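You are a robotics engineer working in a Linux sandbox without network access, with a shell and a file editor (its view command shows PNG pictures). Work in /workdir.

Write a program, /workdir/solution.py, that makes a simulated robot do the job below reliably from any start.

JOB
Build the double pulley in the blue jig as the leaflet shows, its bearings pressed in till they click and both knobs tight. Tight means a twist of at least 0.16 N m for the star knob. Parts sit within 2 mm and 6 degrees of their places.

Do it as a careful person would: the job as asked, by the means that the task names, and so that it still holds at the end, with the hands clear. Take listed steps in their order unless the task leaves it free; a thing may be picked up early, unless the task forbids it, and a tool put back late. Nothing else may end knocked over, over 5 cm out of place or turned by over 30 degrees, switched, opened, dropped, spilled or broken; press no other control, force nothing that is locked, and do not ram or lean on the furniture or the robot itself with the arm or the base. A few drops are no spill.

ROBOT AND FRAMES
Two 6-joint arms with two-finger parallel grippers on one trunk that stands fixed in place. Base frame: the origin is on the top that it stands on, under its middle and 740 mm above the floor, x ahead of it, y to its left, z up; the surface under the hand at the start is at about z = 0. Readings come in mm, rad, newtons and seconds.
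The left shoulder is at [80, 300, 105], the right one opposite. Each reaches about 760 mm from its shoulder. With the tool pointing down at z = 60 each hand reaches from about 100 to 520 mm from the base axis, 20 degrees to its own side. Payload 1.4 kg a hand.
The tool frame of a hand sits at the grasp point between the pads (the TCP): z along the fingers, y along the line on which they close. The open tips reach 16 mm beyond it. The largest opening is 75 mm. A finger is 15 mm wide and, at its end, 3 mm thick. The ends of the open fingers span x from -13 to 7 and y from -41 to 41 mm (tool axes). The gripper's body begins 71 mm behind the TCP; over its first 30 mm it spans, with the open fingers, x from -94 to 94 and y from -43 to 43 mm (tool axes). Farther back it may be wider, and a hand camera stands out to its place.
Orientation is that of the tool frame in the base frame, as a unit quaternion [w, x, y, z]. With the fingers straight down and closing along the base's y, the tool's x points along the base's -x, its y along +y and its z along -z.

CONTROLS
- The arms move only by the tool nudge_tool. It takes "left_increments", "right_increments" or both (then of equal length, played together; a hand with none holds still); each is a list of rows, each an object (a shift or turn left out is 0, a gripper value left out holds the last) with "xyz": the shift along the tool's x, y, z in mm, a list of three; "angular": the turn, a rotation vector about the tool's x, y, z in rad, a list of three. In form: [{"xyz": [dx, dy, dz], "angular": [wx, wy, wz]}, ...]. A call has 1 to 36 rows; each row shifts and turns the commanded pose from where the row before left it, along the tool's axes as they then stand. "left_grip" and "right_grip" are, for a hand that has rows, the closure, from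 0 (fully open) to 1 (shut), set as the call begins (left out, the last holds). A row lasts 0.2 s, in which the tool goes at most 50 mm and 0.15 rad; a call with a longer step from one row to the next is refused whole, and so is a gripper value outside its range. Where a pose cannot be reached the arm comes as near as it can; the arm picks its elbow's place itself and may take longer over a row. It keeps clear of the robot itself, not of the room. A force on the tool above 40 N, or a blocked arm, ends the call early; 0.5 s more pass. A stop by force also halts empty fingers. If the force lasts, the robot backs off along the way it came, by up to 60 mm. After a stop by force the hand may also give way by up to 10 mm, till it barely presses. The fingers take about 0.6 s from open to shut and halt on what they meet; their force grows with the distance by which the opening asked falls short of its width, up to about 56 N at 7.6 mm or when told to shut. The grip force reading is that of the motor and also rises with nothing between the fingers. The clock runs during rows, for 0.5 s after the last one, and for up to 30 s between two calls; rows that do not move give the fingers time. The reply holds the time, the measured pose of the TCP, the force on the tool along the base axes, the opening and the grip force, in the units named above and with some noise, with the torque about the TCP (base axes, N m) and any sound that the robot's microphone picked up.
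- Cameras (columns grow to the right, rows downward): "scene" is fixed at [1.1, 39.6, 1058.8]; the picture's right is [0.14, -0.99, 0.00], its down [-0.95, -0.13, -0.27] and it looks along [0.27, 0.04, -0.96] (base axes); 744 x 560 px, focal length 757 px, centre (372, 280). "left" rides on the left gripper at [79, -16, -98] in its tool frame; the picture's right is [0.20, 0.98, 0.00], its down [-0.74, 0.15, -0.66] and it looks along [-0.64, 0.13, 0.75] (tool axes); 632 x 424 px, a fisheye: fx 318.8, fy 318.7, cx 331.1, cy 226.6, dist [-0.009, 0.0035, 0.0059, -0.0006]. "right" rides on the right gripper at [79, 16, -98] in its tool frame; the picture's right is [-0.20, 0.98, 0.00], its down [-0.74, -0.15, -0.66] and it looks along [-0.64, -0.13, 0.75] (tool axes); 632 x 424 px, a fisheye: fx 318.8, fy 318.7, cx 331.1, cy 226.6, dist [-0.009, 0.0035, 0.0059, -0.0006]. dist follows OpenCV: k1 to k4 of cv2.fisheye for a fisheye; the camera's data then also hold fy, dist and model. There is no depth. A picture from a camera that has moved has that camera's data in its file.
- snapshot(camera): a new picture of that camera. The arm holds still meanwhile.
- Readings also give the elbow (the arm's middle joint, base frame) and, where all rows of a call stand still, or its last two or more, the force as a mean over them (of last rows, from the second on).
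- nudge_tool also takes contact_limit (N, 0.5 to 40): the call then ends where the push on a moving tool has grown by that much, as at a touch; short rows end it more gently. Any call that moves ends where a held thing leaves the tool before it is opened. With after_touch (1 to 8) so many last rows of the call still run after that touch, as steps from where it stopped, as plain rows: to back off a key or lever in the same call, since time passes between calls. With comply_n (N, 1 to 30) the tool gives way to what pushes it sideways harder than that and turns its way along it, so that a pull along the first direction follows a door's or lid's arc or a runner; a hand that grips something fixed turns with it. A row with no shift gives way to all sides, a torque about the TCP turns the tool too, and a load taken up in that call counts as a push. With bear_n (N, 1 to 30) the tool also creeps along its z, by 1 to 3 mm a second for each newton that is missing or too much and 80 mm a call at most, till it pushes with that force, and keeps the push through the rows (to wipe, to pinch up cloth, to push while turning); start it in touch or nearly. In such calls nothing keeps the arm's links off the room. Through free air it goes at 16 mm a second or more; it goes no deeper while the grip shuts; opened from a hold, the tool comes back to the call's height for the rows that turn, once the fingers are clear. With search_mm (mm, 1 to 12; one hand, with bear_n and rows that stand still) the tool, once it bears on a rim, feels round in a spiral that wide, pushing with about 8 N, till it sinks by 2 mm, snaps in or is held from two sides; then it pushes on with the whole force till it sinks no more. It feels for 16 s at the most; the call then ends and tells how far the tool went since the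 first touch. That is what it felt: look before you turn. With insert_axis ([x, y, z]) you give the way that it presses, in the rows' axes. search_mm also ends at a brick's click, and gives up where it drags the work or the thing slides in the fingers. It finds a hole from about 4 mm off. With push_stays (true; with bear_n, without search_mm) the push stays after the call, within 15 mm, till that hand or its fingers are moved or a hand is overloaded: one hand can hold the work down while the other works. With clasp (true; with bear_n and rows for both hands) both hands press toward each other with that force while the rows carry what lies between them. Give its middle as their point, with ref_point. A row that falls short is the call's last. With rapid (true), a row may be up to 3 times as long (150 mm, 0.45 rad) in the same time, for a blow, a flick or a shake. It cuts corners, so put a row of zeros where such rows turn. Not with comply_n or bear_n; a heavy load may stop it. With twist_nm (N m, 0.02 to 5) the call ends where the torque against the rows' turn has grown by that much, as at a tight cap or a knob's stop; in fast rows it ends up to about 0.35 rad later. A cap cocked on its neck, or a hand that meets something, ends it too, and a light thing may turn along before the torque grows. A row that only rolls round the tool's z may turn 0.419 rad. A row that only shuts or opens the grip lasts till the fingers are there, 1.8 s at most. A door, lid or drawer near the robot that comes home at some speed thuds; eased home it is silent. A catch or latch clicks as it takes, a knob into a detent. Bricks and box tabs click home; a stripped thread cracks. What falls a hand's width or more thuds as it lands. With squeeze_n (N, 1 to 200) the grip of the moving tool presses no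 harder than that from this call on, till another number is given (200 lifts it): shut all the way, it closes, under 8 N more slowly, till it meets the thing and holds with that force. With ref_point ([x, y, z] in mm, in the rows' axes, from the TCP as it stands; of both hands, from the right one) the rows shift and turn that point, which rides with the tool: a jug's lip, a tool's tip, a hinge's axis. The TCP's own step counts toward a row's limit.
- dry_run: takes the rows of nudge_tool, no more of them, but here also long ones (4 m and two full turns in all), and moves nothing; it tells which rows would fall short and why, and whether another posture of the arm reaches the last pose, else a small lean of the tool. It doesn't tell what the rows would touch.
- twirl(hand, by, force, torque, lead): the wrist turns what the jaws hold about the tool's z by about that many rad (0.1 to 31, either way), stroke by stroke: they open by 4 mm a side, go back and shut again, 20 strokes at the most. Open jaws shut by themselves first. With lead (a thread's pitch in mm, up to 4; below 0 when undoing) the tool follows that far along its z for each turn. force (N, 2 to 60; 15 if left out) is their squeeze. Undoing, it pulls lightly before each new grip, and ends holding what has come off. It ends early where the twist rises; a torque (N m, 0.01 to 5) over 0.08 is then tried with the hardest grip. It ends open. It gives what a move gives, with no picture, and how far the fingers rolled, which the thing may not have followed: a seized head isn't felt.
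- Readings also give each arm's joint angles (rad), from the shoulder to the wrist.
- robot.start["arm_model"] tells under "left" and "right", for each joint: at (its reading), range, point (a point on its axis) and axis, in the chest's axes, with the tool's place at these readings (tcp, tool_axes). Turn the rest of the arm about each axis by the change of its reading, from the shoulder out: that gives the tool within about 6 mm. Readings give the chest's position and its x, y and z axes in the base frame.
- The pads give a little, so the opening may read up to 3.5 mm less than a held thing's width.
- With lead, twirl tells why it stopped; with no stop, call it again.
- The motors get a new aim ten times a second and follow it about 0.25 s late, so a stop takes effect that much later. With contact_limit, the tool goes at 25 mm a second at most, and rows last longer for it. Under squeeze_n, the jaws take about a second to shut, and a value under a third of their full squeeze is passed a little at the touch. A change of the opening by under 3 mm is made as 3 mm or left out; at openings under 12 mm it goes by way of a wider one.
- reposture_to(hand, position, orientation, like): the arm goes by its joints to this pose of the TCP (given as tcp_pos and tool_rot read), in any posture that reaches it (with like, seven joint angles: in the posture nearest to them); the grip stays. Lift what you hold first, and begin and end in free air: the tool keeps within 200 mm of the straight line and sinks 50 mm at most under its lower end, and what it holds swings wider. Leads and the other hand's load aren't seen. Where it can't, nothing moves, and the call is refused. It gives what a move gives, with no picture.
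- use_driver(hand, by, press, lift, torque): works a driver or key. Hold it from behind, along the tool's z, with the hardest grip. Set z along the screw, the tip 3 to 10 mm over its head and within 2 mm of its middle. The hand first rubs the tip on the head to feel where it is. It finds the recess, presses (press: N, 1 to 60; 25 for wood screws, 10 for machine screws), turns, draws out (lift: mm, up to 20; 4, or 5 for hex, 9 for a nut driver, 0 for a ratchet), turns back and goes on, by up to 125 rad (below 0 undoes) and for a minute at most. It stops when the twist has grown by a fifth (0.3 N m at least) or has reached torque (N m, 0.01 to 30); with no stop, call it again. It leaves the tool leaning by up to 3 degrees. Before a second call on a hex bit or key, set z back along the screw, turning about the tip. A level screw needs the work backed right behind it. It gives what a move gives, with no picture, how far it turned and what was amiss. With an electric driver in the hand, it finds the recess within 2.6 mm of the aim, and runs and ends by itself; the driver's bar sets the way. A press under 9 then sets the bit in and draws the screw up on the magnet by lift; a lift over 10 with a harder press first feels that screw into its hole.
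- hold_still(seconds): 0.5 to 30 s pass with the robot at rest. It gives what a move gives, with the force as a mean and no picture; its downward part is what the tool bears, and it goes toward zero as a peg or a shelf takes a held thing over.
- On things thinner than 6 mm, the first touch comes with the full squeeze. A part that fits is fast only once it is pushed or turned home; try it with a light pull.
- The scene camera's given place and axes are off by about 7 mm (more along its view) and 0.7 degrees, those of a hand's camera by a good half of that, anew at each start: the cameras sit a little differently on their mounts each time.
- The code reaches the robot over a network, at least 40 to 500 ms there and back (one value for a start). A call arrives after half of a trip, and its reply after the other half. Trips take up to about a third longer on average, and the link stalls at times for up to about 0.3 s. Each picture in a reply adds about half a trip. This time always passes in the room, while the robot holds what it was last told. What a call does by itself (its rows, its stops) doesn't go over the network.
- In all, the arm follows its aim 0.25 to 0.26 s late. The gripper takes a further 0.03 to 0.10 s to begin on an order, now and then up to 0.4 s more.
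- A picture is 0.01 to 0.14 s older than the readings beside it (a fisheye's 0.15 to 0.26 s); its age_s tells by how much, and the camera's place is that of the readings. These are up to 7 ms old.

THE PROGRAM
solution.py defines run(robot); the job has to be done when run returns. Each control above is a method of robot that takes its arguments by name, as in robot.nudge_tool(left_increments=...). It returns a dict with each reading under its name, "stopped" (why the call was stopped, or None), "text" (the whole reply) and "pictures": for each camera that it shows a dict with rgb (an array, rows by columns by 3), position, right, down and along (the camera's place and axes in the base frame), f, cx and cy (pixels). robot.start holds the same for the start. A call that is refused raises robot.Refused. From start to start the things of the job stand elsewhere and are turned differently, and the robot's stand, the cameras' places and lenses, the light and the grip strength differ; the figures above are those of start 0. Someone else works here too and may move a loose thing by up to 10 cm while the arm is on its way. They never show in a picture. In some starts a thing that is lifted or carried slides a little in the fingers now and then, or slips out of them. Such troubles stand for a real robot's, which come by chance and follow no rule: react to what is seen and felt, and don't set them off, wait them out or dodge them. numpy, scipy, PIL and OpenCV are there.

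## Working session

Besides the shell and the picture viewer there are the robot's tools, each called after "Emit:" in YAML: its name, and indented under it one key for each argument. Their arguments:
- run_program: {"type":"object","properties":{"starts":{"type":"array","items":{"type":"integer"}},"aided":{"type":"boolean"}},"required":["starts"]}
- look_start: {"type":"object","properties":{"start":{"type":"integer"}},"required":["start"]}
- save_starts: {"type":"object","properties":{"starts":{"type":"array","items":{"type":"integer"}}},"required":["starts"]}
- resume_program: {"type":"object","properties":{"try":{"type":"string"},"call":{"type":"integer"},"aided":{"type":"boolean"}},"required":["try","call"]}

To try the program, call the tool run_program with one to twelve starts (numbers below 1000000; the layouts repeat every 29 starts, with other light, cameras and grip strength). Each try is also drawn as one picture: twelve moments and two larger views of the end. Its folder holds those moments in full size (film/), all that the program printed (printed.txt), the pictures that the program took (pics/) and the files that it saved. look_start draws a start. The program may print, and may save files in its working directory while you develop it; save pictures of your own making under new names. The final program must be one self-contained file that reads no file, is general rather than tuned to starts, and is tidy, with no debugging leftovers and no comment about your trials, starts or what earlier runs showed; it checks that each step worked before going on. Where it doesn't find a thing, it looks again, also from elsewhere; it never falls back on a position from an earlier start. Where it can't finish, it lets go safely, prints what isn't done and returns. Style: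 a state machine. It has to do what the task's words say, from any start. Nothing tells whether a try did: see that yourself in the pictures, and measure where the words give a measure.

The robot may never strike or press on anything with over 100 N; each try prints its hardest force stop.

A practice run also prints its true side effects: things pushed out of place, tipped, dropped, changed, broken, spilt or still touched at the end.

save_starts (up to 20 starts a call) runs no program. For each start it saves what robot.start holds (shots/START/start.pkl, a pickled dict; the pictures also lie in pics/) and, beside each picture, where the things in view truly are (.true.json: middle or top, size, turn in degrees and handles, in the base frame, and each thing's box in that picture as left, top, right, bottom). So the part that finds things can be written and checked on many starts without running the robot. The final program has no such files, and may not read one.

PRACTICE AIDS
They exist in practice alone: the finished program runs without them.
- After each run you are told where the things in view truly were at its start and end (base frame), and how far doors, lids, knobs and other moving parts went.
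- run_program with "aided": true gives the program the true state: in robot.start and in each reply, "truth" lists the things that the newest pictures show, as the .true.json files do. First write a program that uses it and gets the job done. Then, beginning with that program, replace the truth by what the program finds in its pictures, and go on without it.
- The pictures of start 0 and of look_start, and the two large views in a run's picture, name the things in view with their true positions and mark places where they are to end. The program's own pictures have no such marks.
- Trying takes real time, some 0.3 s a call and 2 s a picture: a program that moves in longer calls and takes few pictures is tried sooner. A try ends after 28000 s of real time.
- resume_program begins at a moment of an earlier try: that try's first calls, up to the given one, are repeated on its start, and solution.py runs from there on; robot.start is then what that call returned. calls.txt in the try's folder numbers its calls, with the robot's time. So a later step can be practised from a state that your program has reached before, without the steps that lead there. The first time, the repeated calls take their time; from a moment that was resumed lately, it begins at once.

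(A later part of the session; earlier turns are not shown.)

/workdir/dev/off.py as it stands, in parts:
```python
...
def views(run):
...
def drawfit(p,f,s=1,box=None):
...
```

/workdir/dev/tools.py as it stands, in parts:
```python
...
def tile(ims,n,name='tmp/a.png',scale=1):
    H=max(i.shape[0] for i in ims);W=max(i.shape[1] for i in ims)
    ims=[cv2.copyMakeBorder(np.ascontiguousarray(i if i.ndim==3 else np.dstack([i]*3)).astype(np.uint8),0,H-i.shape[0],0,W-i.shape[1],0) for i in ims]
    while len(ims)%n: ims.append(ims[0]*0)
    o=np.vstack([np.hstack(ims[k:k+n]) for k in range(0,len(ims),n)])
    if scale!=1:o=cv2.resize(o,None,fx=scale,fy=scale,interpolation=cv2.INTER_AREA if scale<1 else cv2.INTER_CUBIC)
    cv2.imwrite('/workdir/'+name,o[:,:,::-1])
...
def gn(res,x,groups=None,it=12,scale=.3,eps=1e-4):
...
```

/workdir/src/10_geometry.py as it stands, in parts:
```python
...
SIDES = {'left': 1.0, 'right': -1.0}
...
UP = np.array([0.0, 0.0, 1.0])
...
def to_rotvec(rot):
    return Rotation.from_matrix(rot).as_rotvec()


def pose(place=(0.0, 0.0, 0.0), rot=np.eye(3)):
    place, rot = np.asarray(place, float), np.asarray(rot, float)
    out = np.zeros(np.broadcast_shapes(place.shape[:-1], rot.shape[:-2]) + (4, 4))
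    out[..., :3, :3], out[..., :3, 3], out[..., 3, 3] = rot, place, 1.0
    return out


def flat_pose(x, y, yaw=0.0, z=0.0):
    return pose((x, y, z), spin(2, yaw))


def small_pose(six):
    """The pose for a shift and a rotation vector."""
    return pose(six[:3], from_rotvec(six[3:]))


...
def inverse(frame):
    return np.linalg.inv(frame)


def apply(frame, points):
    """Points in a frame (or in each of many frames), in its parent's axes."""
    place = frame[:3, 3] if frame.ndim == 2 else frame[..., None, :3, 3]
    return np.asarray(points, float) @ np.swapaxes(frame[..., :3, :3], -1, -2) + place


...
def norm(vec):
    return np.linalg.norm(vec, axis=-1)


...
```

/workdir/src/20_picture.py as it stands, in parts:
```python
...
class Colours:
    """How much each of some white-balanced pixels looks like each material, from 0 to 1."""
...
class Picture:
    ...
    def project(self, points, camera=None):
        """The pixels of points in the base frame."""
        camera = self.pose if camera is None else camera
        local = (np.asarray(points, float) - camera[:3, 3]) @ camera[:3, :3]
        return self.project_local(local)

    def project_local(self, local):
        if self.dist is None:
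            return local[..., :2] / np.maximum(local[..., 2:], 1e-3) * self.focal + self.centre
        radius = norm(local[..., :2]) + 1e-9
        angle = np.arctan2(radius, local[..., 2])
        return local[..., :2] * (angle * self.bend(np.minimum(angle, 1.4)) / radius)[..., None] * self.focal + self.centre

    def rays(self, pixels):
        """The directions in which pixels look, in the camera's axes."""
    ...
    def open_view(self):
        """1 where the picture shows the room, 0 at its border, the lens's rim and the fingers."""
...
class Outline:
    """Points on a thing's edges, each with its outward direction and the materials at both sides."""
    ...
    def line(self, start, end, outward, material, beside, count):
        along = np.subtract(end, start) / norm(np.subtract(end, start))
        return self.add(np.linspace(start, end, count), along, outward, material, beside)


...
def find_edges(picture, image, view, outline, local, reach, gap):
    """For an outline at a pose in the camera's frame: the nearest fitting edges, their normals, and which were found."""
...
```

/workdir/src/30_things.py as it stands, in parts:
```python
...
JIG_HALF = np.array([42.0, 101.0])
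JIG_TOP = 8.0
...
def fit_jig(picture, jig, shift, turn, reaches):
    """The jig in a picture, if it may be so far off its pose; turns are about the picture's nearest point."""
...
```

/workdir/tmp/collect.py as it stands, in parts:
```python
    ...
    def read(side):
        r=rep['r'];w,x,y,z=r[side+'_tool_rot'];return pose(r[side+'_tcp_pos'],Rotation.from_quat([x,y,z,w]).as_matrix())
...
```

View /workdir/tmp/a.png

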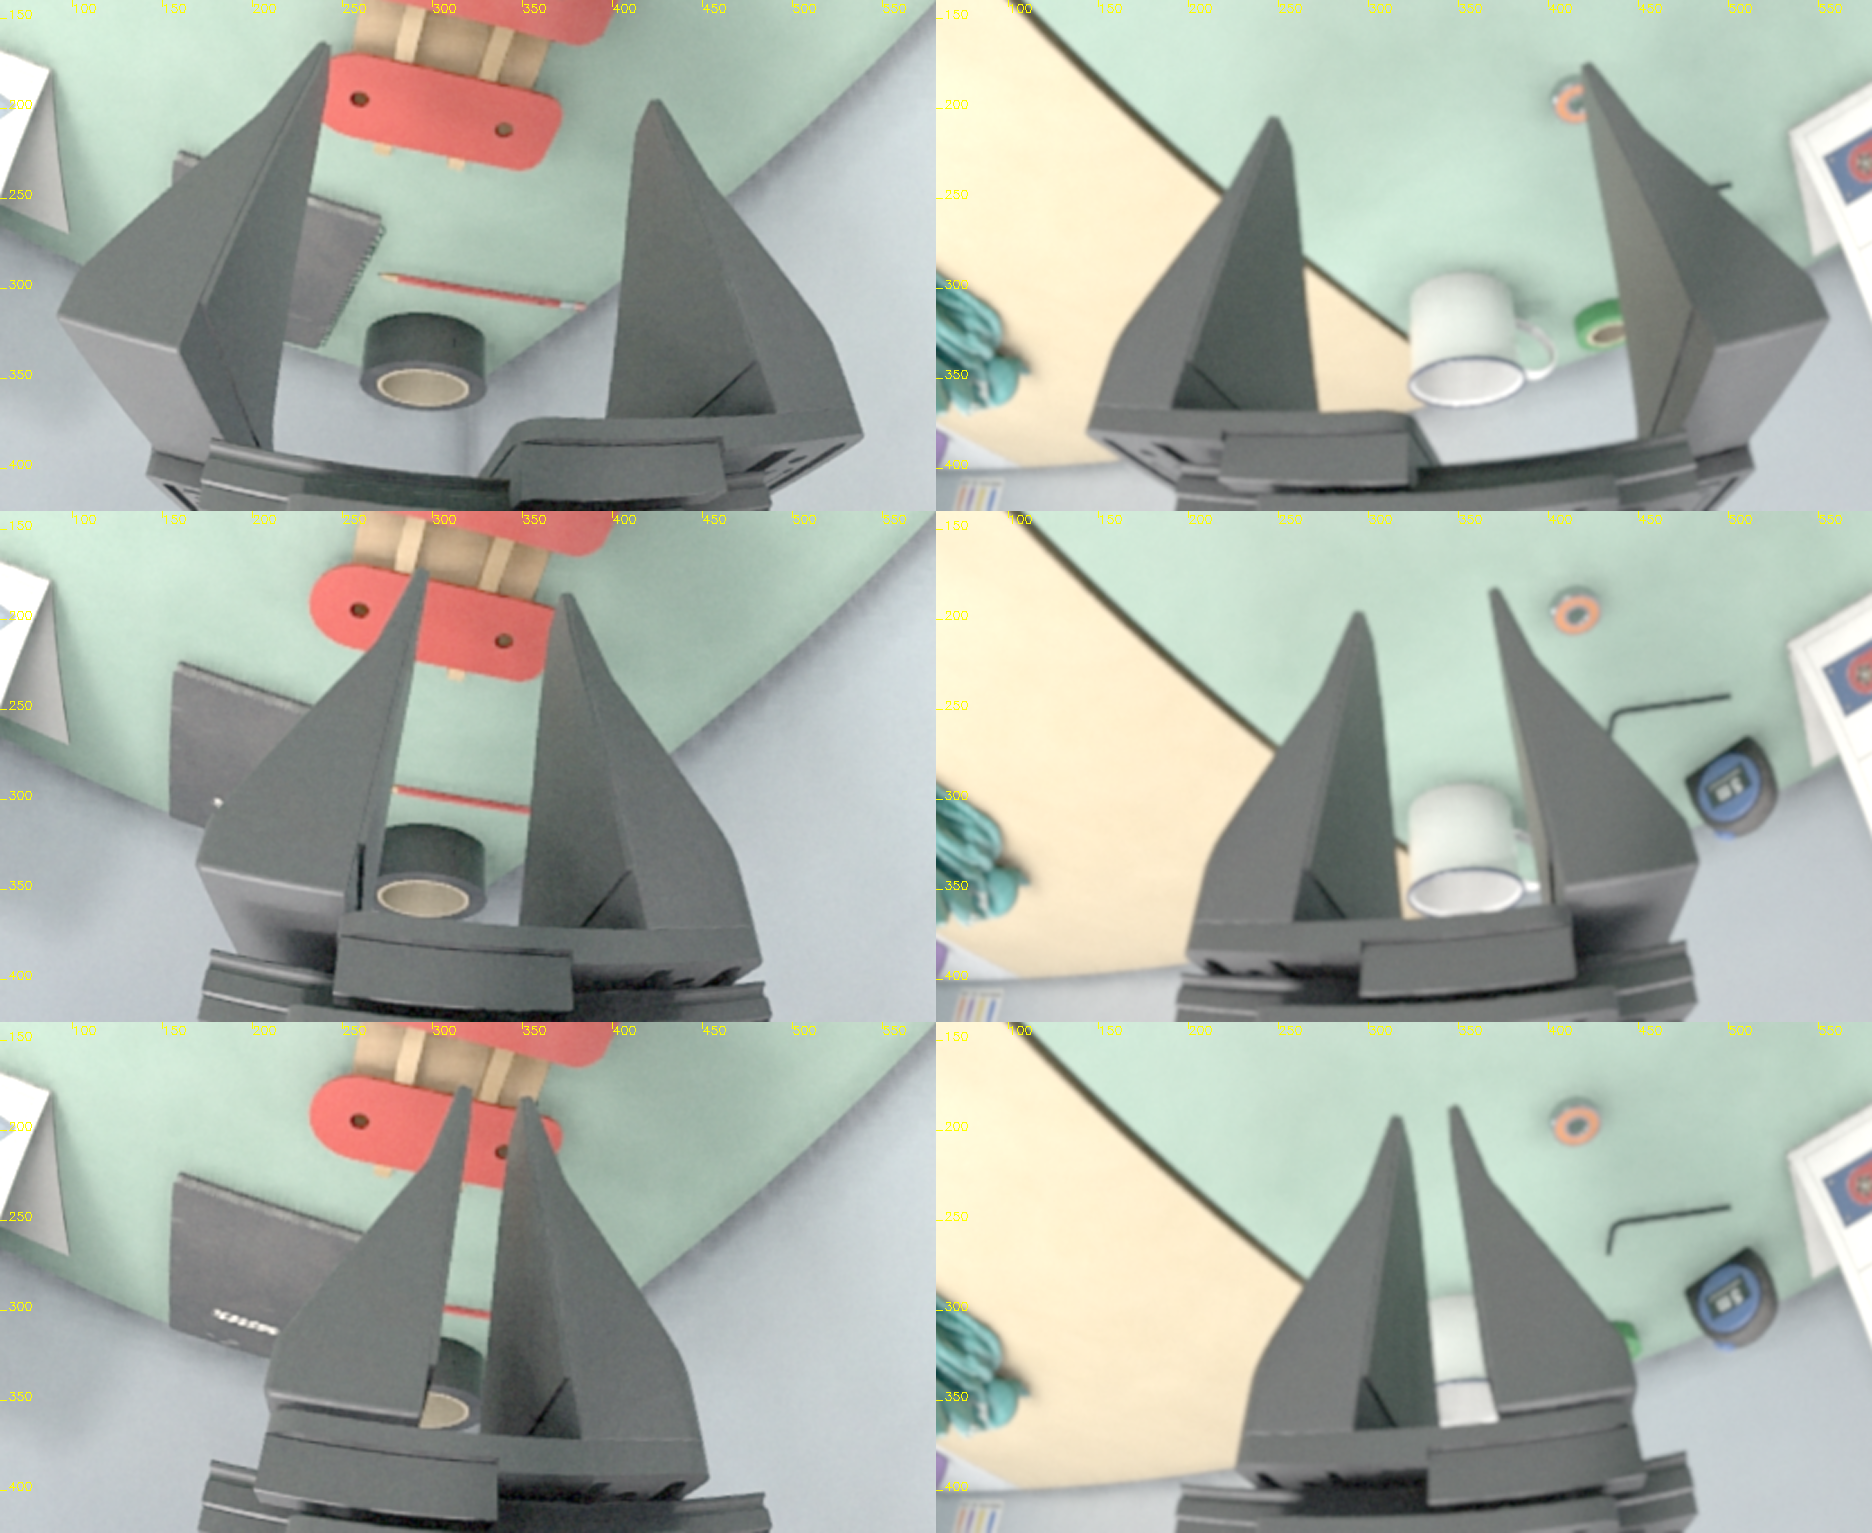

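```bash
cd /workdir; cat > tmp/v.py <<'E'
exec(open('/workdir/dev/off.py').read())
V,st=views('005_start13')
F=[p for p in V if p.tags['what']=='fingers']
W=[74.8,30,11.1]
def tri(p,sg,pts,off=0):
    A=[];b=[]
    for k,(X,Y) in enumerate(pts):
        u=np.array([60+(X-off+.5)/1.8-.5,140+(Y-511*k+.5)/1.8-.5]);d=p.mount[:3,:3]@p.rays(u);o=p.mount[:3,3]-[0,sg*W[k]/2,0]
        M=np.eye(3)-np.outer(d,d);A.append(M);b.append(M@o)
    A=np.vstack(A);b=np.concatenate(b);x=np.linalg.lstsq(A,b,rcond=None)[0];return x*[1,sg,1],np.abs(A@x-b).max().round(2)
p=F[0]
for n,sg,pts in [('tip',-1,[(325,43),(422,570),(465,1088)]),('knee',-1,[(263,110),(370,653),(427,1165)]),('k2',-1,[(78,272),(210,825),(277,1350)]),('base',-1,[(58,316),(197,862),(265,1388)]),('ibase',-1,[(180,348),(345,893),(420,1412)]),('pad',-1,[(203,305),(362,845),(432,1366)]),
 ('tip',1,[(656,100),(567,594),(527,1097)]),('fartip',1,[(637,133),(553,625),(515,1125)]),('knee',1,[(710,180),(612,678),(567,1185)]),('k2',1,[(830,338),(730,848),(680,1355)]),('base',1,[(855,403),(752,928),(700,1435)]),('farbottom',1,[(608,417),(520,925),(483,1433)]),('pad',1,[(755,362),(628,872),(567,1380)])]: print(n,sg,*tri(p,sg,pts))
p=F[4]
for n,sg,pts in [('tip',1,[(1588,63),(1495,589),(1455,1106)]),('knee',1,[(1645,130),(1537,660),(1490,1178)]),('k2',1,[(1812,275),(1687,823),(1625,1352)]),('base',1,[(1828,318),(1698,860),(1636,1388)]),('ibase',1,[(1715,347),(1563,885),(1500,1412)]),
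 ('tip',-1,[(1274,117),(1359,611),(1396,1116)]),('fartip',-1,[(1292,148),(1373,642),(1409,1145)]),('knee',-1,[(1223,193),(1320,690),(1364,1195)]),('k2',-1,[(1120,335),(1212,855),(1256,1365)]),('base',-1,[(1098,402),(1193,925),(1243,1435)]),('farbottom',-1,[(1318,412),(1400,920),(1438,1428)])]: print(n,sg,*tri(p,sg,pts,936))
print(F[0].mount,F[4].mount)
E
python tmp/v.py; cat tmp/e3.py
```

```text
tip -1 [10.73  2.4  10.65] 0.16
knee -1 [  9.74   8.74 -16.78] 1.04
k2 -1 [ 10.86  25.67 -59.91] 0.8
base -1 [ 10.42  25.99 -66.29] 0.2
ibase -1 [ 10.97   5.87 -66.56] 0.14
pad -1 [ 11.07   4.69 -59.33] 0.03
tip 1 [11.47  0.62 10.02] 0.08
fartip 1 [ 1.17  0.17 11.48] 0.83
knee 1 [ 10.39   7.47 -15.99] 0.46
k2 1 [ 12.29  21.27 -55.12] 0.18
base 1 [ 11.97  21.88 -68.7 ] 0.53
farbottom 1 [-47.69   2.54 -42.47] 0.23
pad 1 [ 11.66   2.77 -59.73] 0.13
tip 1 [ 3.42  2.02 14.22] 0.08
knee 1 [  3.23   7.88 -12.51] 0.19
k2 1 [  5.29  24.63 -55.71] 0.94
base 1 [  3.59  25.21 -61.74] 0.28
ibase 1 [  3.65   5.42 -61.9 ] 0.56
tip -1 [ 2.91  1.19 14.98] 0.13
fartip -1 [-7.47  0.32 15.53] 0.59
knee -1 [  5.61   5.95 -14.48] 0.12
k2 -1 [ -0.55  25.38 -47.45] 1.22
base -1 [  0.65  24.69 -62.56] 0.59
farbottom -1 [-54.32   2.8  -37.86] 0.18
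[[  0.2   -0.74  -0.64  78.33]
 [  0.98   0.15   0.13 -16.44]
 [  0.    -0.66   0.75 -98.41]
 [  0.     0.     0.     1.  ]] [[ -0.2   -0.74  -0.64  78.43]
 [  0.98  -0.15  -0.13  15.84]
 [  0.    -0.66   0.75 -97.88]
 [  0.     0.     0.     1.  ]]
exec(open('/workdir/dev/ba.py').read())
ALL=pickle.load(open('tmp/poses.pkl','rb'))
def canon(sd,q):
    s=SIGN[sd];return np.array([-s*q[0],q[1],q[3]-np.pi/2,q[4]-np.pi/2,s*(q[5]-np.pi/2),s*q[6]])
def frames(sd,a):
    R=rz(a[0]);p=np.array([60,300*SIGN[sd],105.]);F=[(p,np.array([0,0,1.]))];p=p+R@[20,0,0];F.append((p,R[:,1]))
    R=R@ry(a[1]);p=p+R@[0,0,264];F.append((p,R[:,1]))
    R=R@ry(a[2]);p=p+R@[245,0,60];F.append((p,R[:,1]))
    R=R@ry(a[3]);p=p+R@[0,0,-74];F.append((p,R[:,0]))
    R=R@rx(a[4]);F.append((p,R[:,2]));R=R@rz(a[5]);c=p+R@[0,0,-60];p=p+R@[-44,0,-166.3]
    return F,c,p,R@DOWN
def grav(sd,a):
    F,c,p,R=frames(sd,a)
    M=[(1.2,(F[1][0]+F[2][0])/2,1),(1.,(F[2][0]+F[3][0])/2,2),(.45,F[3][0],2),(.4,F[4][0],3),(.8,c,5)]
    return np.array([sum(np.cross(x-F[j][0],[0,0,-9.81e-3*m])@F[j][1] for m,x,k in M if k>=j) for j in range(6)])
names=['off']*6+['cam']*3+['camr']*3+['sag']*4+['back']*6+['base']*3+['baser']*3+['len']*3+['gain']*6
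for run,DD in ALL.items():
  for sd in ('left','right'):
    D=[d for d in DD if d['side']==sd]
    for d in D:
        d['a']=ik(sd,d['tp'],d['tR']);d['g']=grav(sd,d['a']);d['dir']=np.sign(canon(sd,d['q'])-canon(sd,d['qprev']))
    mp=np.mean([d['tR'].T@(d['cp']-d['tp']) for d in D],0);mR=Rot.from_matrix([d['tR'].T@d['cR'] for d in D]).mean().as_matrix()
    for d in D:
        R=d['cR']@mR.T;d['a']=ik(sd,d['cp']-R@mp,R)
    def res(x,full=False):
        o=[]
        for d in D:
            a=d['a']+np.radians(x[:6]+np.r_[0,x[12:16],0]*d['g']+x[16:22]*d['dir']+x[31:37]*(d['a']-D[0]['a']))
            F,c,p,R=frames(sd,a)
            p=p+x[28]*(F[2][0]-F[1][0])/264+x[29]*(F[3][0]-F[2][0])/252+x[30]*(F[4][0]-F[3][0])/74
            Rb=rv(np.radians(x[25:28]));p=F[0][0]+Rb@(p-F[0][0])+x[22:25];R=Rb@R
            cp=p+R@(mp+x[6:9]);cR=R@rv(np.radians(x[9:12]))@mR
            dR=cR@d['R'].T;t=np.array([320,0,8.])
            o.append(np.r_[cp+dR@(d['tp']-d['p'])-d['tp'],np.degrees(lg(dR))*3])
        return np.array(o)
    print(run,sd,len(D))
    for use in (['off','cam','camr'],['off','cam','camr','sag'],['off','cam','camr','sag','base'],['off','cam','camr','sag','base','back'],['off','cam','camr','sag','base','back','len','gain','baser']):
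        idx=[i for i,n in enumerate(names) if n in use];pri=np.array([{'off':3,'cam':5,'camr':.5,'sag':1,'back':.3,'base':2,'baser':.3,'len':2,'gain':1}[names[i]] for i in idx])
        def f(y):
            x=np.zeros(len(names));x[idx]=y;return np.r_[res(x).ravel(),.4*y/pri]
        y,r,s=gn(f,np.zeros(len(idx)),it=4,scale=2)
        e=r[:-len(idx)].reshape(-1,6).std(0)/[1,1,1,3,3,3]
        print('  ',len(use),e, y if len(use) in(6,) else '')
```

```bash
cd /workdir; cat > tmp/fing.py <<'E'
exec(open('/workdir/dev/off.py').read())
G0=np.array([0.3,2.3, -5.3,16, 5,7.6,-11.5, 5,25,-53, -53,2.7, 3.7])
def verts(g):
    return dict(ti=[5,g[0],16],to=[5,g[1],16],ft=[g[2],g[0],g[3]],kn=g[4:7],k2=g[7:10],fb=[g[10],g[11],-37],ib=[5,g[12],-55])
def outl(g,w,camy):
    v={k:np.array(a,float) for k,a in verts(g).items()};o=Outline()
    for sg in (-1,1):
        def L(a,b,out,n,t0=.12,t1=.88):
            a=(v[a]+[0,w/2,0])*[1,sg,1];b=(v[b]+[0,w/2,0])*[1,sg,1]
            o.line(a+t0*(b-a),a+t1*(b-a),np.array(out)*[1,sg,1],'black','any',n)
        L('to','kn',[0,1,0],10);L('kn','k2',[0,1,0],10,.1,.7);L('ti','to',[0,0,1],3,.4,.6)
        if sg*camy<w/2-3: L('ft','fb',[0,-1,0],12,.06,.7);L('ti','ft',[0,0,1],4,.3,.8)
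        elif sg*camy>w/2+5: L('ti','ib',[0,-1,0],12,.06,.7)
    return o
D=[]
for run in ('005_start4','005_start10','005_start13','005_start20'):
    V,st=views(run)
    for s in SIDES:
        F=[p for p in V if p.tags['what']=='fingers' and p.side==s];d=dict(F=F,x=np.zeros(6),m=F[0].mount,s=s);D.append(d)
        for p in F: p.w=p.rep[s+'_gripper_width']
g=G0.copy()
for it in range(3):
  for d in D:
    p=d['F'][3];o=outl(g,p.w,d['m'][1,3]);m=inverse(d['m'])
    if it==0:
        f=Fit(p,o,lambda x:m@pose(x),[5,5,5],(24,12,6,3),2.5);d['x'][:3]=f.x
    d['E']=[]
    for p in d['F']:
        o=outl(g,p.w,d['m'][1,3]);e,n,ok,sh=find_edges(p,p.rgb(),p.open_view(),o,m@small_pose(d['x']),3,2);d['E'].append((e,n,ok))
  def res(y):
    g=y[:len(G0)];r=[]
    for k,d in enumerate(D):
        x=y[len(G0)+6*k:][:6];m=inverse(d['m'])@small_pose(x*[1,1,1,.01,.01,.01])
        for p,(e,n,ok) in zip(d['F'],d['E']):
            r.append((((p.project_local(apply(m,outl(g,p.w,d['m'][1,3]).points))-e)*n).sum(1))[ok])
        r.append(.3*x/[5,5,5,.6,.6,.6])
    r.append(.05*(g-G0));return np.concatenate(r)
  y,r,sd=gn(res,np.r_[g,np.concatenate([d['x']*[1,1,1,100,100,100] for d in D])],it=3,scale=.5)
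  g=y[:len(G0)]
  for k,d in enumerate(D): d['x']=y[len(G0)+6*k:][:6]*[1,1,1,.01,.01,.01]
  print(g,np.median(np.abs(r)),len(r))
print(sd[:len(G0)]*.3)
ims=[]
for d in D:
    print(d['s'],d['x']*[1,1,1,57,57,57])
    p=d['F'][3];o=outl(g,p.w,d['m'][1,3]);m=inverse(d['m'])
    f=Fit(p,o,lambda x:m@pose(x),[5,5,5],(24,12,6,3),2.5);print('     ',f.x,f.share)
    ims.append(drawfit(p,f,2)[280:660,200:1100])
tile(ims,2)
E
python tmp/fing.py
```

```text
[ -0.03   2.81  -7.26  16.07   4.96   7.61 -10.95   5.09  24.37 -51.39 -53.52   1.81   2.86] 0.11398991759478994 2169
[ -0.11   2.79  -7.69  15.58   4.96   7.59 -10.98   5.17  25.01 -53.17 -53.37   1.9    2.9 ] 0.11965466557510333 2210
[ -0.13   2.8   -7.84  15.39   4.96   7.59 -10.96   5.15  24.91 -52.87 -53.43   1.94   2.93] 0.11740404184855946 2205
[0.02 0.02 0.1  0.15 0.09 0.03 0.12 0.18 2.29 5.54 0.39 0.06 0.04]
left [-4.09 -3.74 -2.15  0.49  0.21  0.35]
      [-4.22 -3.81 -1.85] 0.8205128205128205
right [-0.21 -0.91  0.68  0.18 -0.12  0.27]
      [-0.02 -1.01  0.5 ] 0.9871794871794872
left [-3.25  2.69  4.41 -0.01 -0.01  0.12]
      [-3.28  2.59  4.35] 0.8717948717948718
right [ 7.68  1.49 -8.44  0.25 -0.09 -0.14]
      [ 7.7   1.65 -8.6 ] 0.8717948717948718
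left [ 6.6  -0.9  -5.86  0.11  0.32 -0.17]
      [ 6.52 -0.76 -5.64] 0.8076923076923077
right [-1.6   0.19 -1.64  0.14 -0.55 -0.03]
      [-1.51  0.22 -1.49] 0.8846153846153846
left [-3.19  0.38  1.82  0.26  0.13 -0.11]
      [-3.19  0.49  2.06] 0.7564102564102564
right [ 1.71 -1.79 -3.39 -0.14 -0.02  0.35]
      [ 1.7  -2.05 -3.11] 0.9230769230769231
```

View /workdir/tmp/a.png

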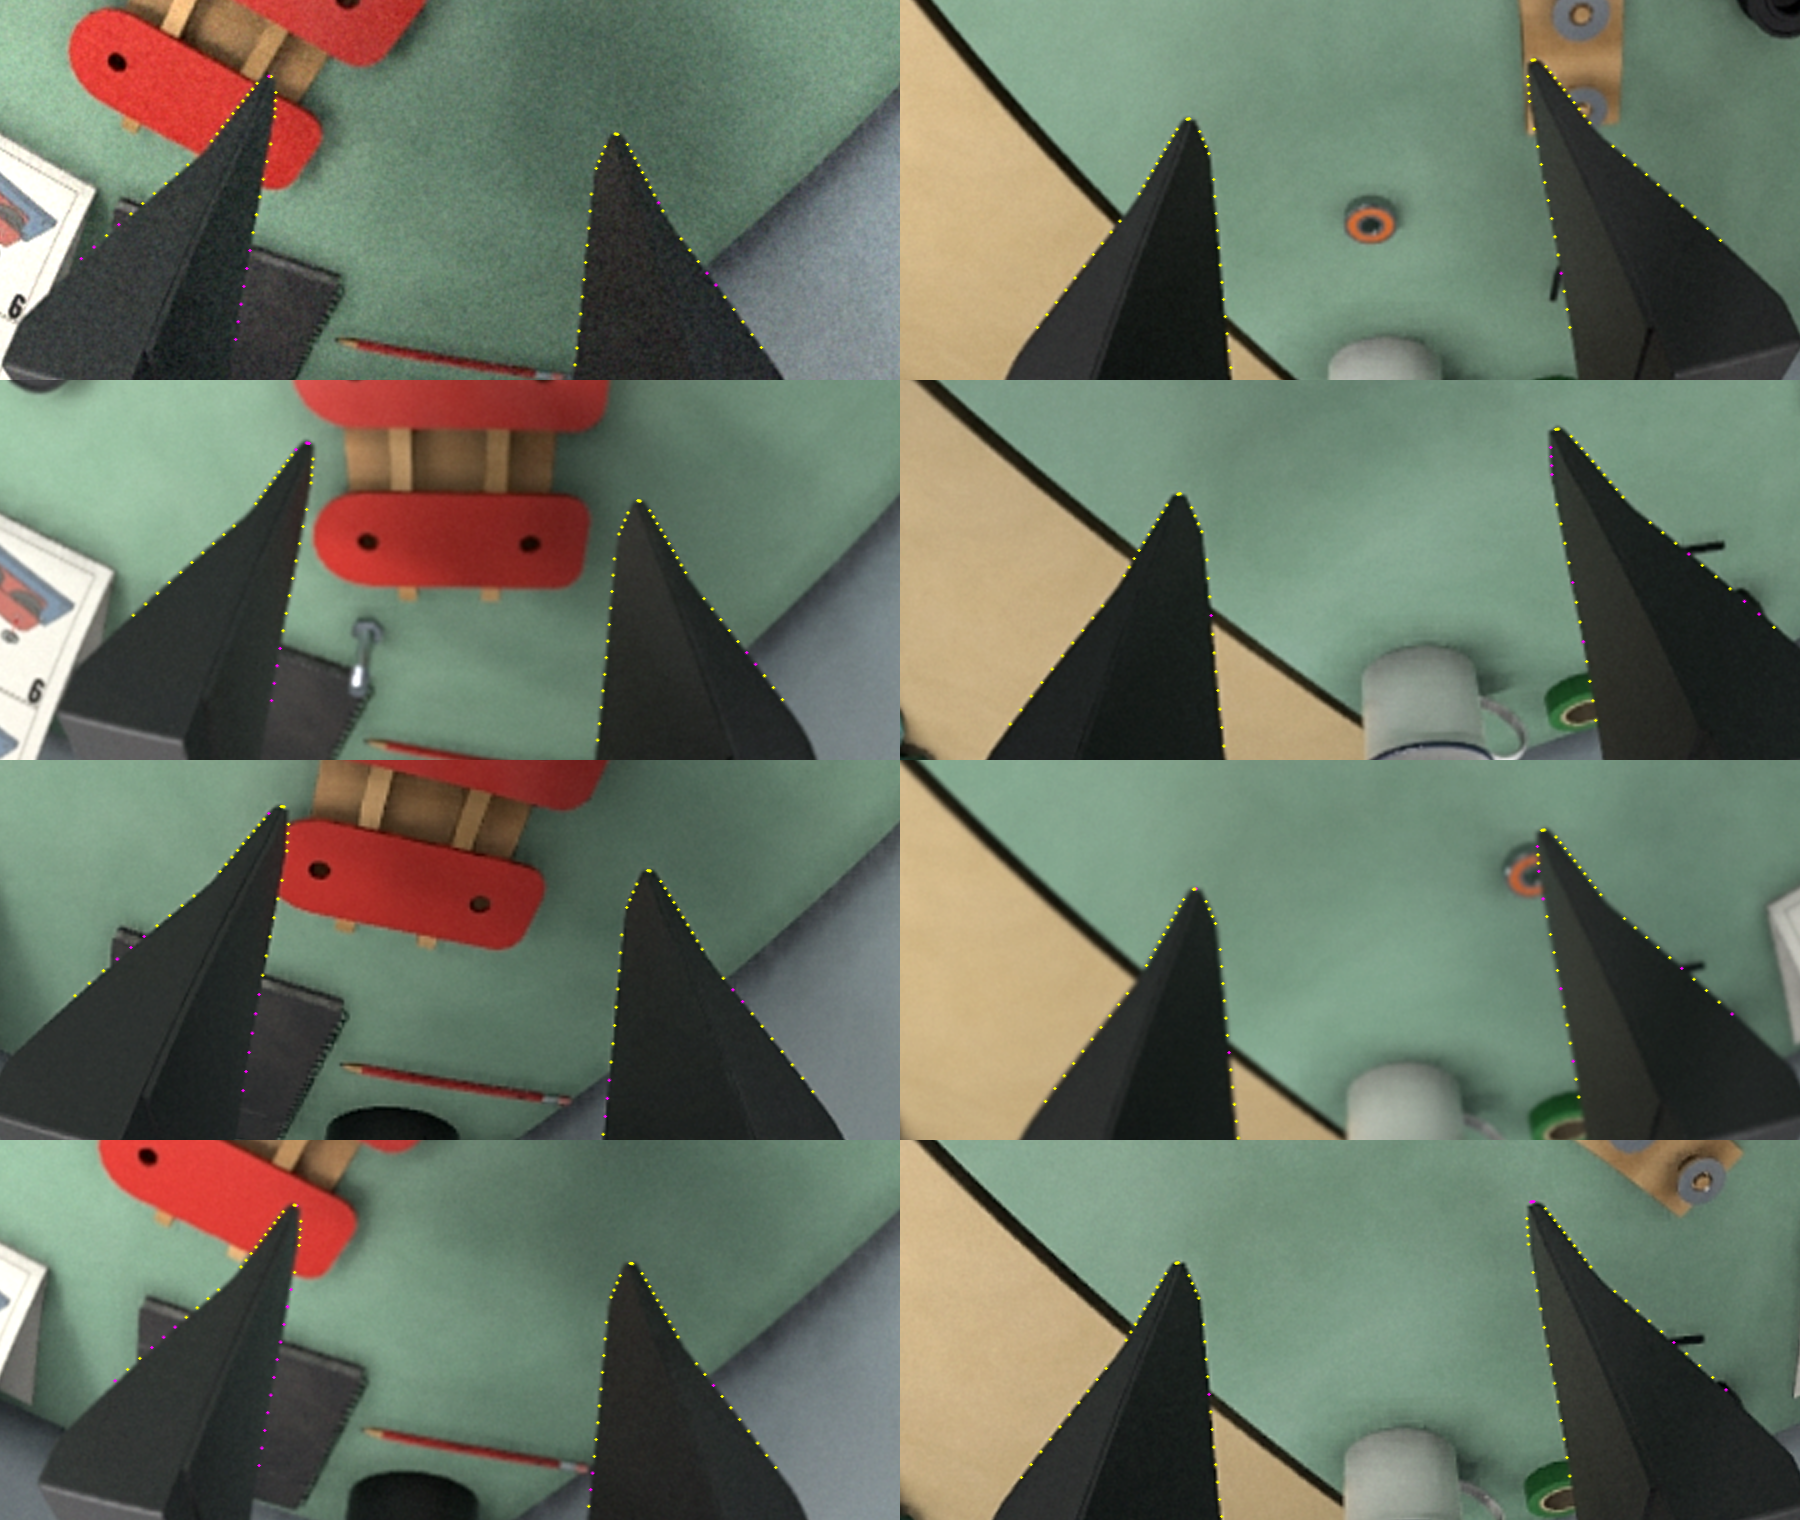

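```bash
cd /workdir; rm -f tmp/ba_004*.pkl tmp/sc?.png; cat > src/25_fingers.py <<'E'
# ----------------------------------------------------------------------------
# The fingers, as the hand's camera sees them. The hand's frame has the tool's
# axes; the fingertips' ends lie TIP beyond its origin.
# ----------------------------------------------------------------------------

TIP = 16.0
FINGER = {'tip': (6.4, -0.1, 16), 'tip back': (6.4, 2.8, 16), 'far tip': (-6.4, -0.1, 15.5), 'knee': (6.4, 7.6, -11),
          'back': (6.5, 24.9, -53), 'root back': (6.5, 26, -80), 'root': (6.4, 3.5, -80),
          'far root': (-52, 2, -80), 'far': (-52, 1.9, -37)}


def finger_corners(sign, opening):
    return {name: (np.array(corner) + [0, opening / 2, 0]) * [1, sign, 1] for name, corner in FINGER.items()}


def fit_fingers(picture, mount, opening):
    """The open fingers in a picture; mount is the camera's rough pose in the hand's frame."""
    outline = Outline()
    for sign in (-1, 1):
        corners = finger_corners(sign, opening)
        for start, end, first, last, outward, count in (
                ('tip back', 'knee', 0.12, 0.88, (0, sign, 0), 10), ('knee', 'back', 0.1, 0.7, (0, sign, 0), 10),
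                ('far tip', 'far', 0.06, 0.7, (0, -sign, 0), 12), ('tip', 'far tip', 0.3, 0.8, UP, 4)):
            span = corners[end] - corners[start]
            outline.line(corners[start] + first * span, corners[start] + last * span, outward, 'black', 'any', count)
    start = inverse(mount)
    return Fit(picture, outline, lambda x: start @ pose(x), [5.0] * 3, (30, 14, 6, 3), 2.5)


def hide_fingers(picture, mount, opening):
    picture.hidden[int(0.84 * len(picture.hidden)):] = 1
    for sign in (-1, 1):
        corners = finger_corners(sign, opening)
        for face in (('tip', 'tip back', 'knee', 'back', 'root back', 'root'), ('tip', 'far tip', 'far', 'far root', 'root')):
            rim = np.vstack([np.linspace(corners[a], corners[b], 6) for a, b in zip(face, face[1:] + face[:1])])
            polygon = [np.round(picture.project(rim, mount)).astype(np.int32)]
            cv2.fillPoly(picture.hidden, polygon, 1)
            cv2.polylines(picture.hidden, polygon, True, 1, 4)


E
cat > src/27_plan.py <<'E'
class Plan:
    """A picture as a map of the table: what materials it shows over each cell, at any height."""

    def __init__(self, picture, low, high, cell):
        self.picture, self.cell = picture, cell
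        self.cells = np.stack(np.meshgrid(*[np.arange(a, b, cell) for a, b in zip(low, high)], indexing='ij'), -1)
        self.colours, self.view = Colours(picture.rgb(0.8)), picture.open_view()
        self.materials, self.levels = {}, {}

    def level(self, height):
        if height not in self.levels:
            points = np.dstack([self.cells, np.full(self.cells.shape[:2], height)])
            pixels = self.picture.project(points).astype(np.float32)
            self.levels[height] = pixels, cv2.remap(self.view, pixels, None, cv2.INTER_LINEAR)
        return self.levels[height]

    def layer(self, material, height, unseen):
        """How much each cell shows the material; cells out of view get the value unseen."""
        if material not in self.materials:
            self.materials[material] = self.colours[material].astype(np.float32)
        pixels, seen = self.level(height)
        return cv2.remap(self.materials[material], pixels, None, cv2.INTER_LINEAR) * seen + unseen * (1 - seen)

    def mean(self, layer, reach, shape):
        """For each cell, the layer's mean over the offsets (x, y) at which shape holds."""
        steps = np.arange(-np.ceil(reach / self.cell), np.ceil(reach / self.cell) + 1) * self.cell
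        kernel = shape(*np.meshgrid(steps, steps, indexing='ij')).astype(np.float32)
        return cv2.filter2D(layer, -1, kernel / kernel.sum(), borderType=cv2.BORDER_REPLICATE)

    def ring(self, material, height, inner, outer, unseen=0.3):
        return self.mean(self.layer(material, height, unseen), outer,
                         lambda x, y: (np.hypot(x, y) >= inner) & (np.hypot(x, y) <= outer))

    def slabs(self, material, height, half, margin, yaws):
        """For each yaw and cell, how well a box of the material, with none of it around, fits there."""
        layer, scores = self.layer(material, height, 0.35), []
        for yaw in yaws:
            def beyond(x, y):
                return np.maximum(np.abs(x * np.cos(yaw) + y * np.sin(yaw)) - half[0],
                                  np.abs(y * np.cos(yaw) - x * np.sin(yaw)) - half[1])
            reach = norm(half) + 1.5 * margin
            inside = self.mean(layer, reach, lambda x, y: beyond(x, y) < 0)
            around = self.mean(layer, reach, lambda x, y: (beyond(x, y) > 2) & (beyond(x, y) < margin))
            scores.append(inside * (1 - around))
        return np.array(scores)

    def peaks(self, score, least, apart, most=4):
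        """The best cells of a score: its value, the place and the index."""
        score, found = score.copy(), []
        while len(found) < most and score.max() > least:
            index = np.unravel_index(score.argmax(), score.shape)
            found.append((float(score[index]), self.cells[index], index))
            score[norm(self.cells - self.cells[index]) < apart] = 0
        return found


E
cat >> src/30_things.py <<'E'
def find_jig(picture):
    """The jig's fit in a picture from a roughly known place, or None."""
    plan = Plan(picture, (60, -400), (620, 400), 5.0)
    yaws = np.radians(np.arange(-90, 90, 7.5))
    scores = plan.slabs('jig', JIG_TOP, JIG_HALF, 20, yaws) * plan.ring('table', 0, 60, 125, 0.6) ** 0.5
    for _, place, index in plan.peaks(scores.max(0), 0.35, 100, 2):
        jig = flat_pose(*place, yaws[scores[(slice(None), *index)].argmax()])
        fit = fit_jig(picture, jig, 12, 0.06, (20, 12, 7, 4, 2))
        if fit.sides.min() >= 6 and fit.sides.sum() >= 50 and fit.pose[2, 2] > 0.98 and abs(fit.pose[2, 3]) < 50:
            return fit
    return None


E
cat >> dev/off.py <<'E'
def hands(V):
    M={}
    for s in SIDES:
        P=[p for p in V if p.side==s]
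        F=[fit_fingers(p,p.mount,75) for p in P[:5]]
        M[s]=pose(-np.median([f.x for f in F if f.share>.5],0))@P[0].mount
        for p in P: p.opening=p.rep[s+'_gripper_width'];hide_fingers(p,M[s],p.opening);p.hand=M[s]
    return M
RUNS=('005_start4','005_start10','005_start13','005_start20')
E
cat > tmp/v.py <<'E'
exec(open('/workdir/dev/off.py').read())
import time
for run in RUNS:
    V,st=views(run);hands(V);ims=[]
    print(run)
    for p in V:
        if p.tags['what'] not in('survey','jig'): continue
        t=time.time();f=find_jig(p)
        if f: print('  ',p.side[0],p.tags['what'][0],f.pose[:3,3].round(),np.degrees(to_rotvec(f.pose[:3,:3])).round(1),f.sides,f.misses[f.good].std().round(2),round(time.time()-t,2)) if run==RUNS[0] else print(p.side[0]+p.tags['what'][0],f.sides.sum(),end='; ')
        o=drawfit(p,f) if f else p.raw.copy();o[p.hidden>0,0]=120;ims.append(o)
        if not f: cv2.putText(o,'X',(300,60),0,2,(255,0,0),4)
    if run==RUNS[2]: tile(ims[:35],6,scale=.5)
E
python tmp/v.py
```

```text
005_start4
   l s [330.   1.   6.] [-1.4 -2.  -0.6] [24 21 11 14] 0.1 0.11
   l s [333.  12.   5.] [-1.5 -2.1 -0.7] [21 17 21 24] 0.16 0.12
   l j [332.   6.   6.] [-2.  -1.6 -0.6] [24 24 24 23] 0.26 0.11
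   l j [334.   8.   5.] [-1.8 -2.1 -0.3] [24 23 24 24] 0.27 0.11
   l j [335.  12.   5.] [-3.6 -2.2 -1.2] [24 15  8 24] 0.22 0.11
   l j [331.   3.   9.] [-2.5 -1.1 -0.9] [24 24 24 24] 0.17 0.12
   l j [328.  10.   7.] [-1.6 -1.7 -0.6] [24 20 17 24] 0.21 0.12
   l j [329.   2.   6.] [-1.8 -2.3 -0.8] [24 24 17 21] 0.17 0.11
   l j [324.   7.   4.] [-2.1 -1.1 -1. ] [24 14 24 23] 0.17 0.11
   r s [344.  37.  11.] [ 2.1 -2.6 -2.7] [ 8 19 22  8] 0.08 0.11
   r s [332.  44.  12.] [ 3.2 -2.  -2.8] [ 9 22 24 13] 0.12 0.12
   r s [349.  37.   4.] [ 1.4 -3.2 -2.7] [ 7 18 24 24] 0.13 0.11
   r j [331.  50.   8.] [ 3.  -2.1 -3. ] [22 19 14 24] 0.22 0.12
   r j [330.  47.   9.] [ 3.5 -2.  -3. ] [16 18 15 24] 0.22 0.12
   r j [327.  45.   3.] [ 5.  -2.6 -2.4] [24 24 24 24] 0.17 0.11
   r j [327.  45.   5.] [ 5.1 -2.5 -2.3] [24 24 22 24] 0.14 0.11
   r j [334.  47.  11.] [ 3.3 -1.8 -3. ] [19 20 16 24] 0.24 0.11
   r j [330.  48.   9.] [ 3.9 -2.2 -2.8] [17 24 23 23] 0.16 0.11
   r j [328.  46.   4.] [ 4.5 -2.5 -2.6] [24 24 24 24] 0.19 0.11
005_start10
ls 88; ls 67; ls 71; ls 67; ls 93; lj 78; lj 91; lj 96; lj 95; lj 96; lj 96; lj 71; lj 79; rs 78; rs 76; rj 96; rj 84; rj 96; rj 96; 005_start13
ls 70; ls 79; ls 78; lj 92; lj 85; lj 87; lj 96; rs 72; rs 75; rs 65; rs 65; rj 94; rj 96; rj 93; rj 89; rj 92; rj 96; rj 88; rj 87; rj 96; 005_start20
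ls 83; ls 75; ls 78; ls 78; ls 83; lj 96; lj 96; lj 94; lj 94; lj 73; lj 92; lj 90; lj 94; rs 74; rs 77; rs 70; rs 61; rj 60; rj 88; rj 96; rj 78; <string>:513: RuntimeWarning: invalid value encountered in sqrt
```

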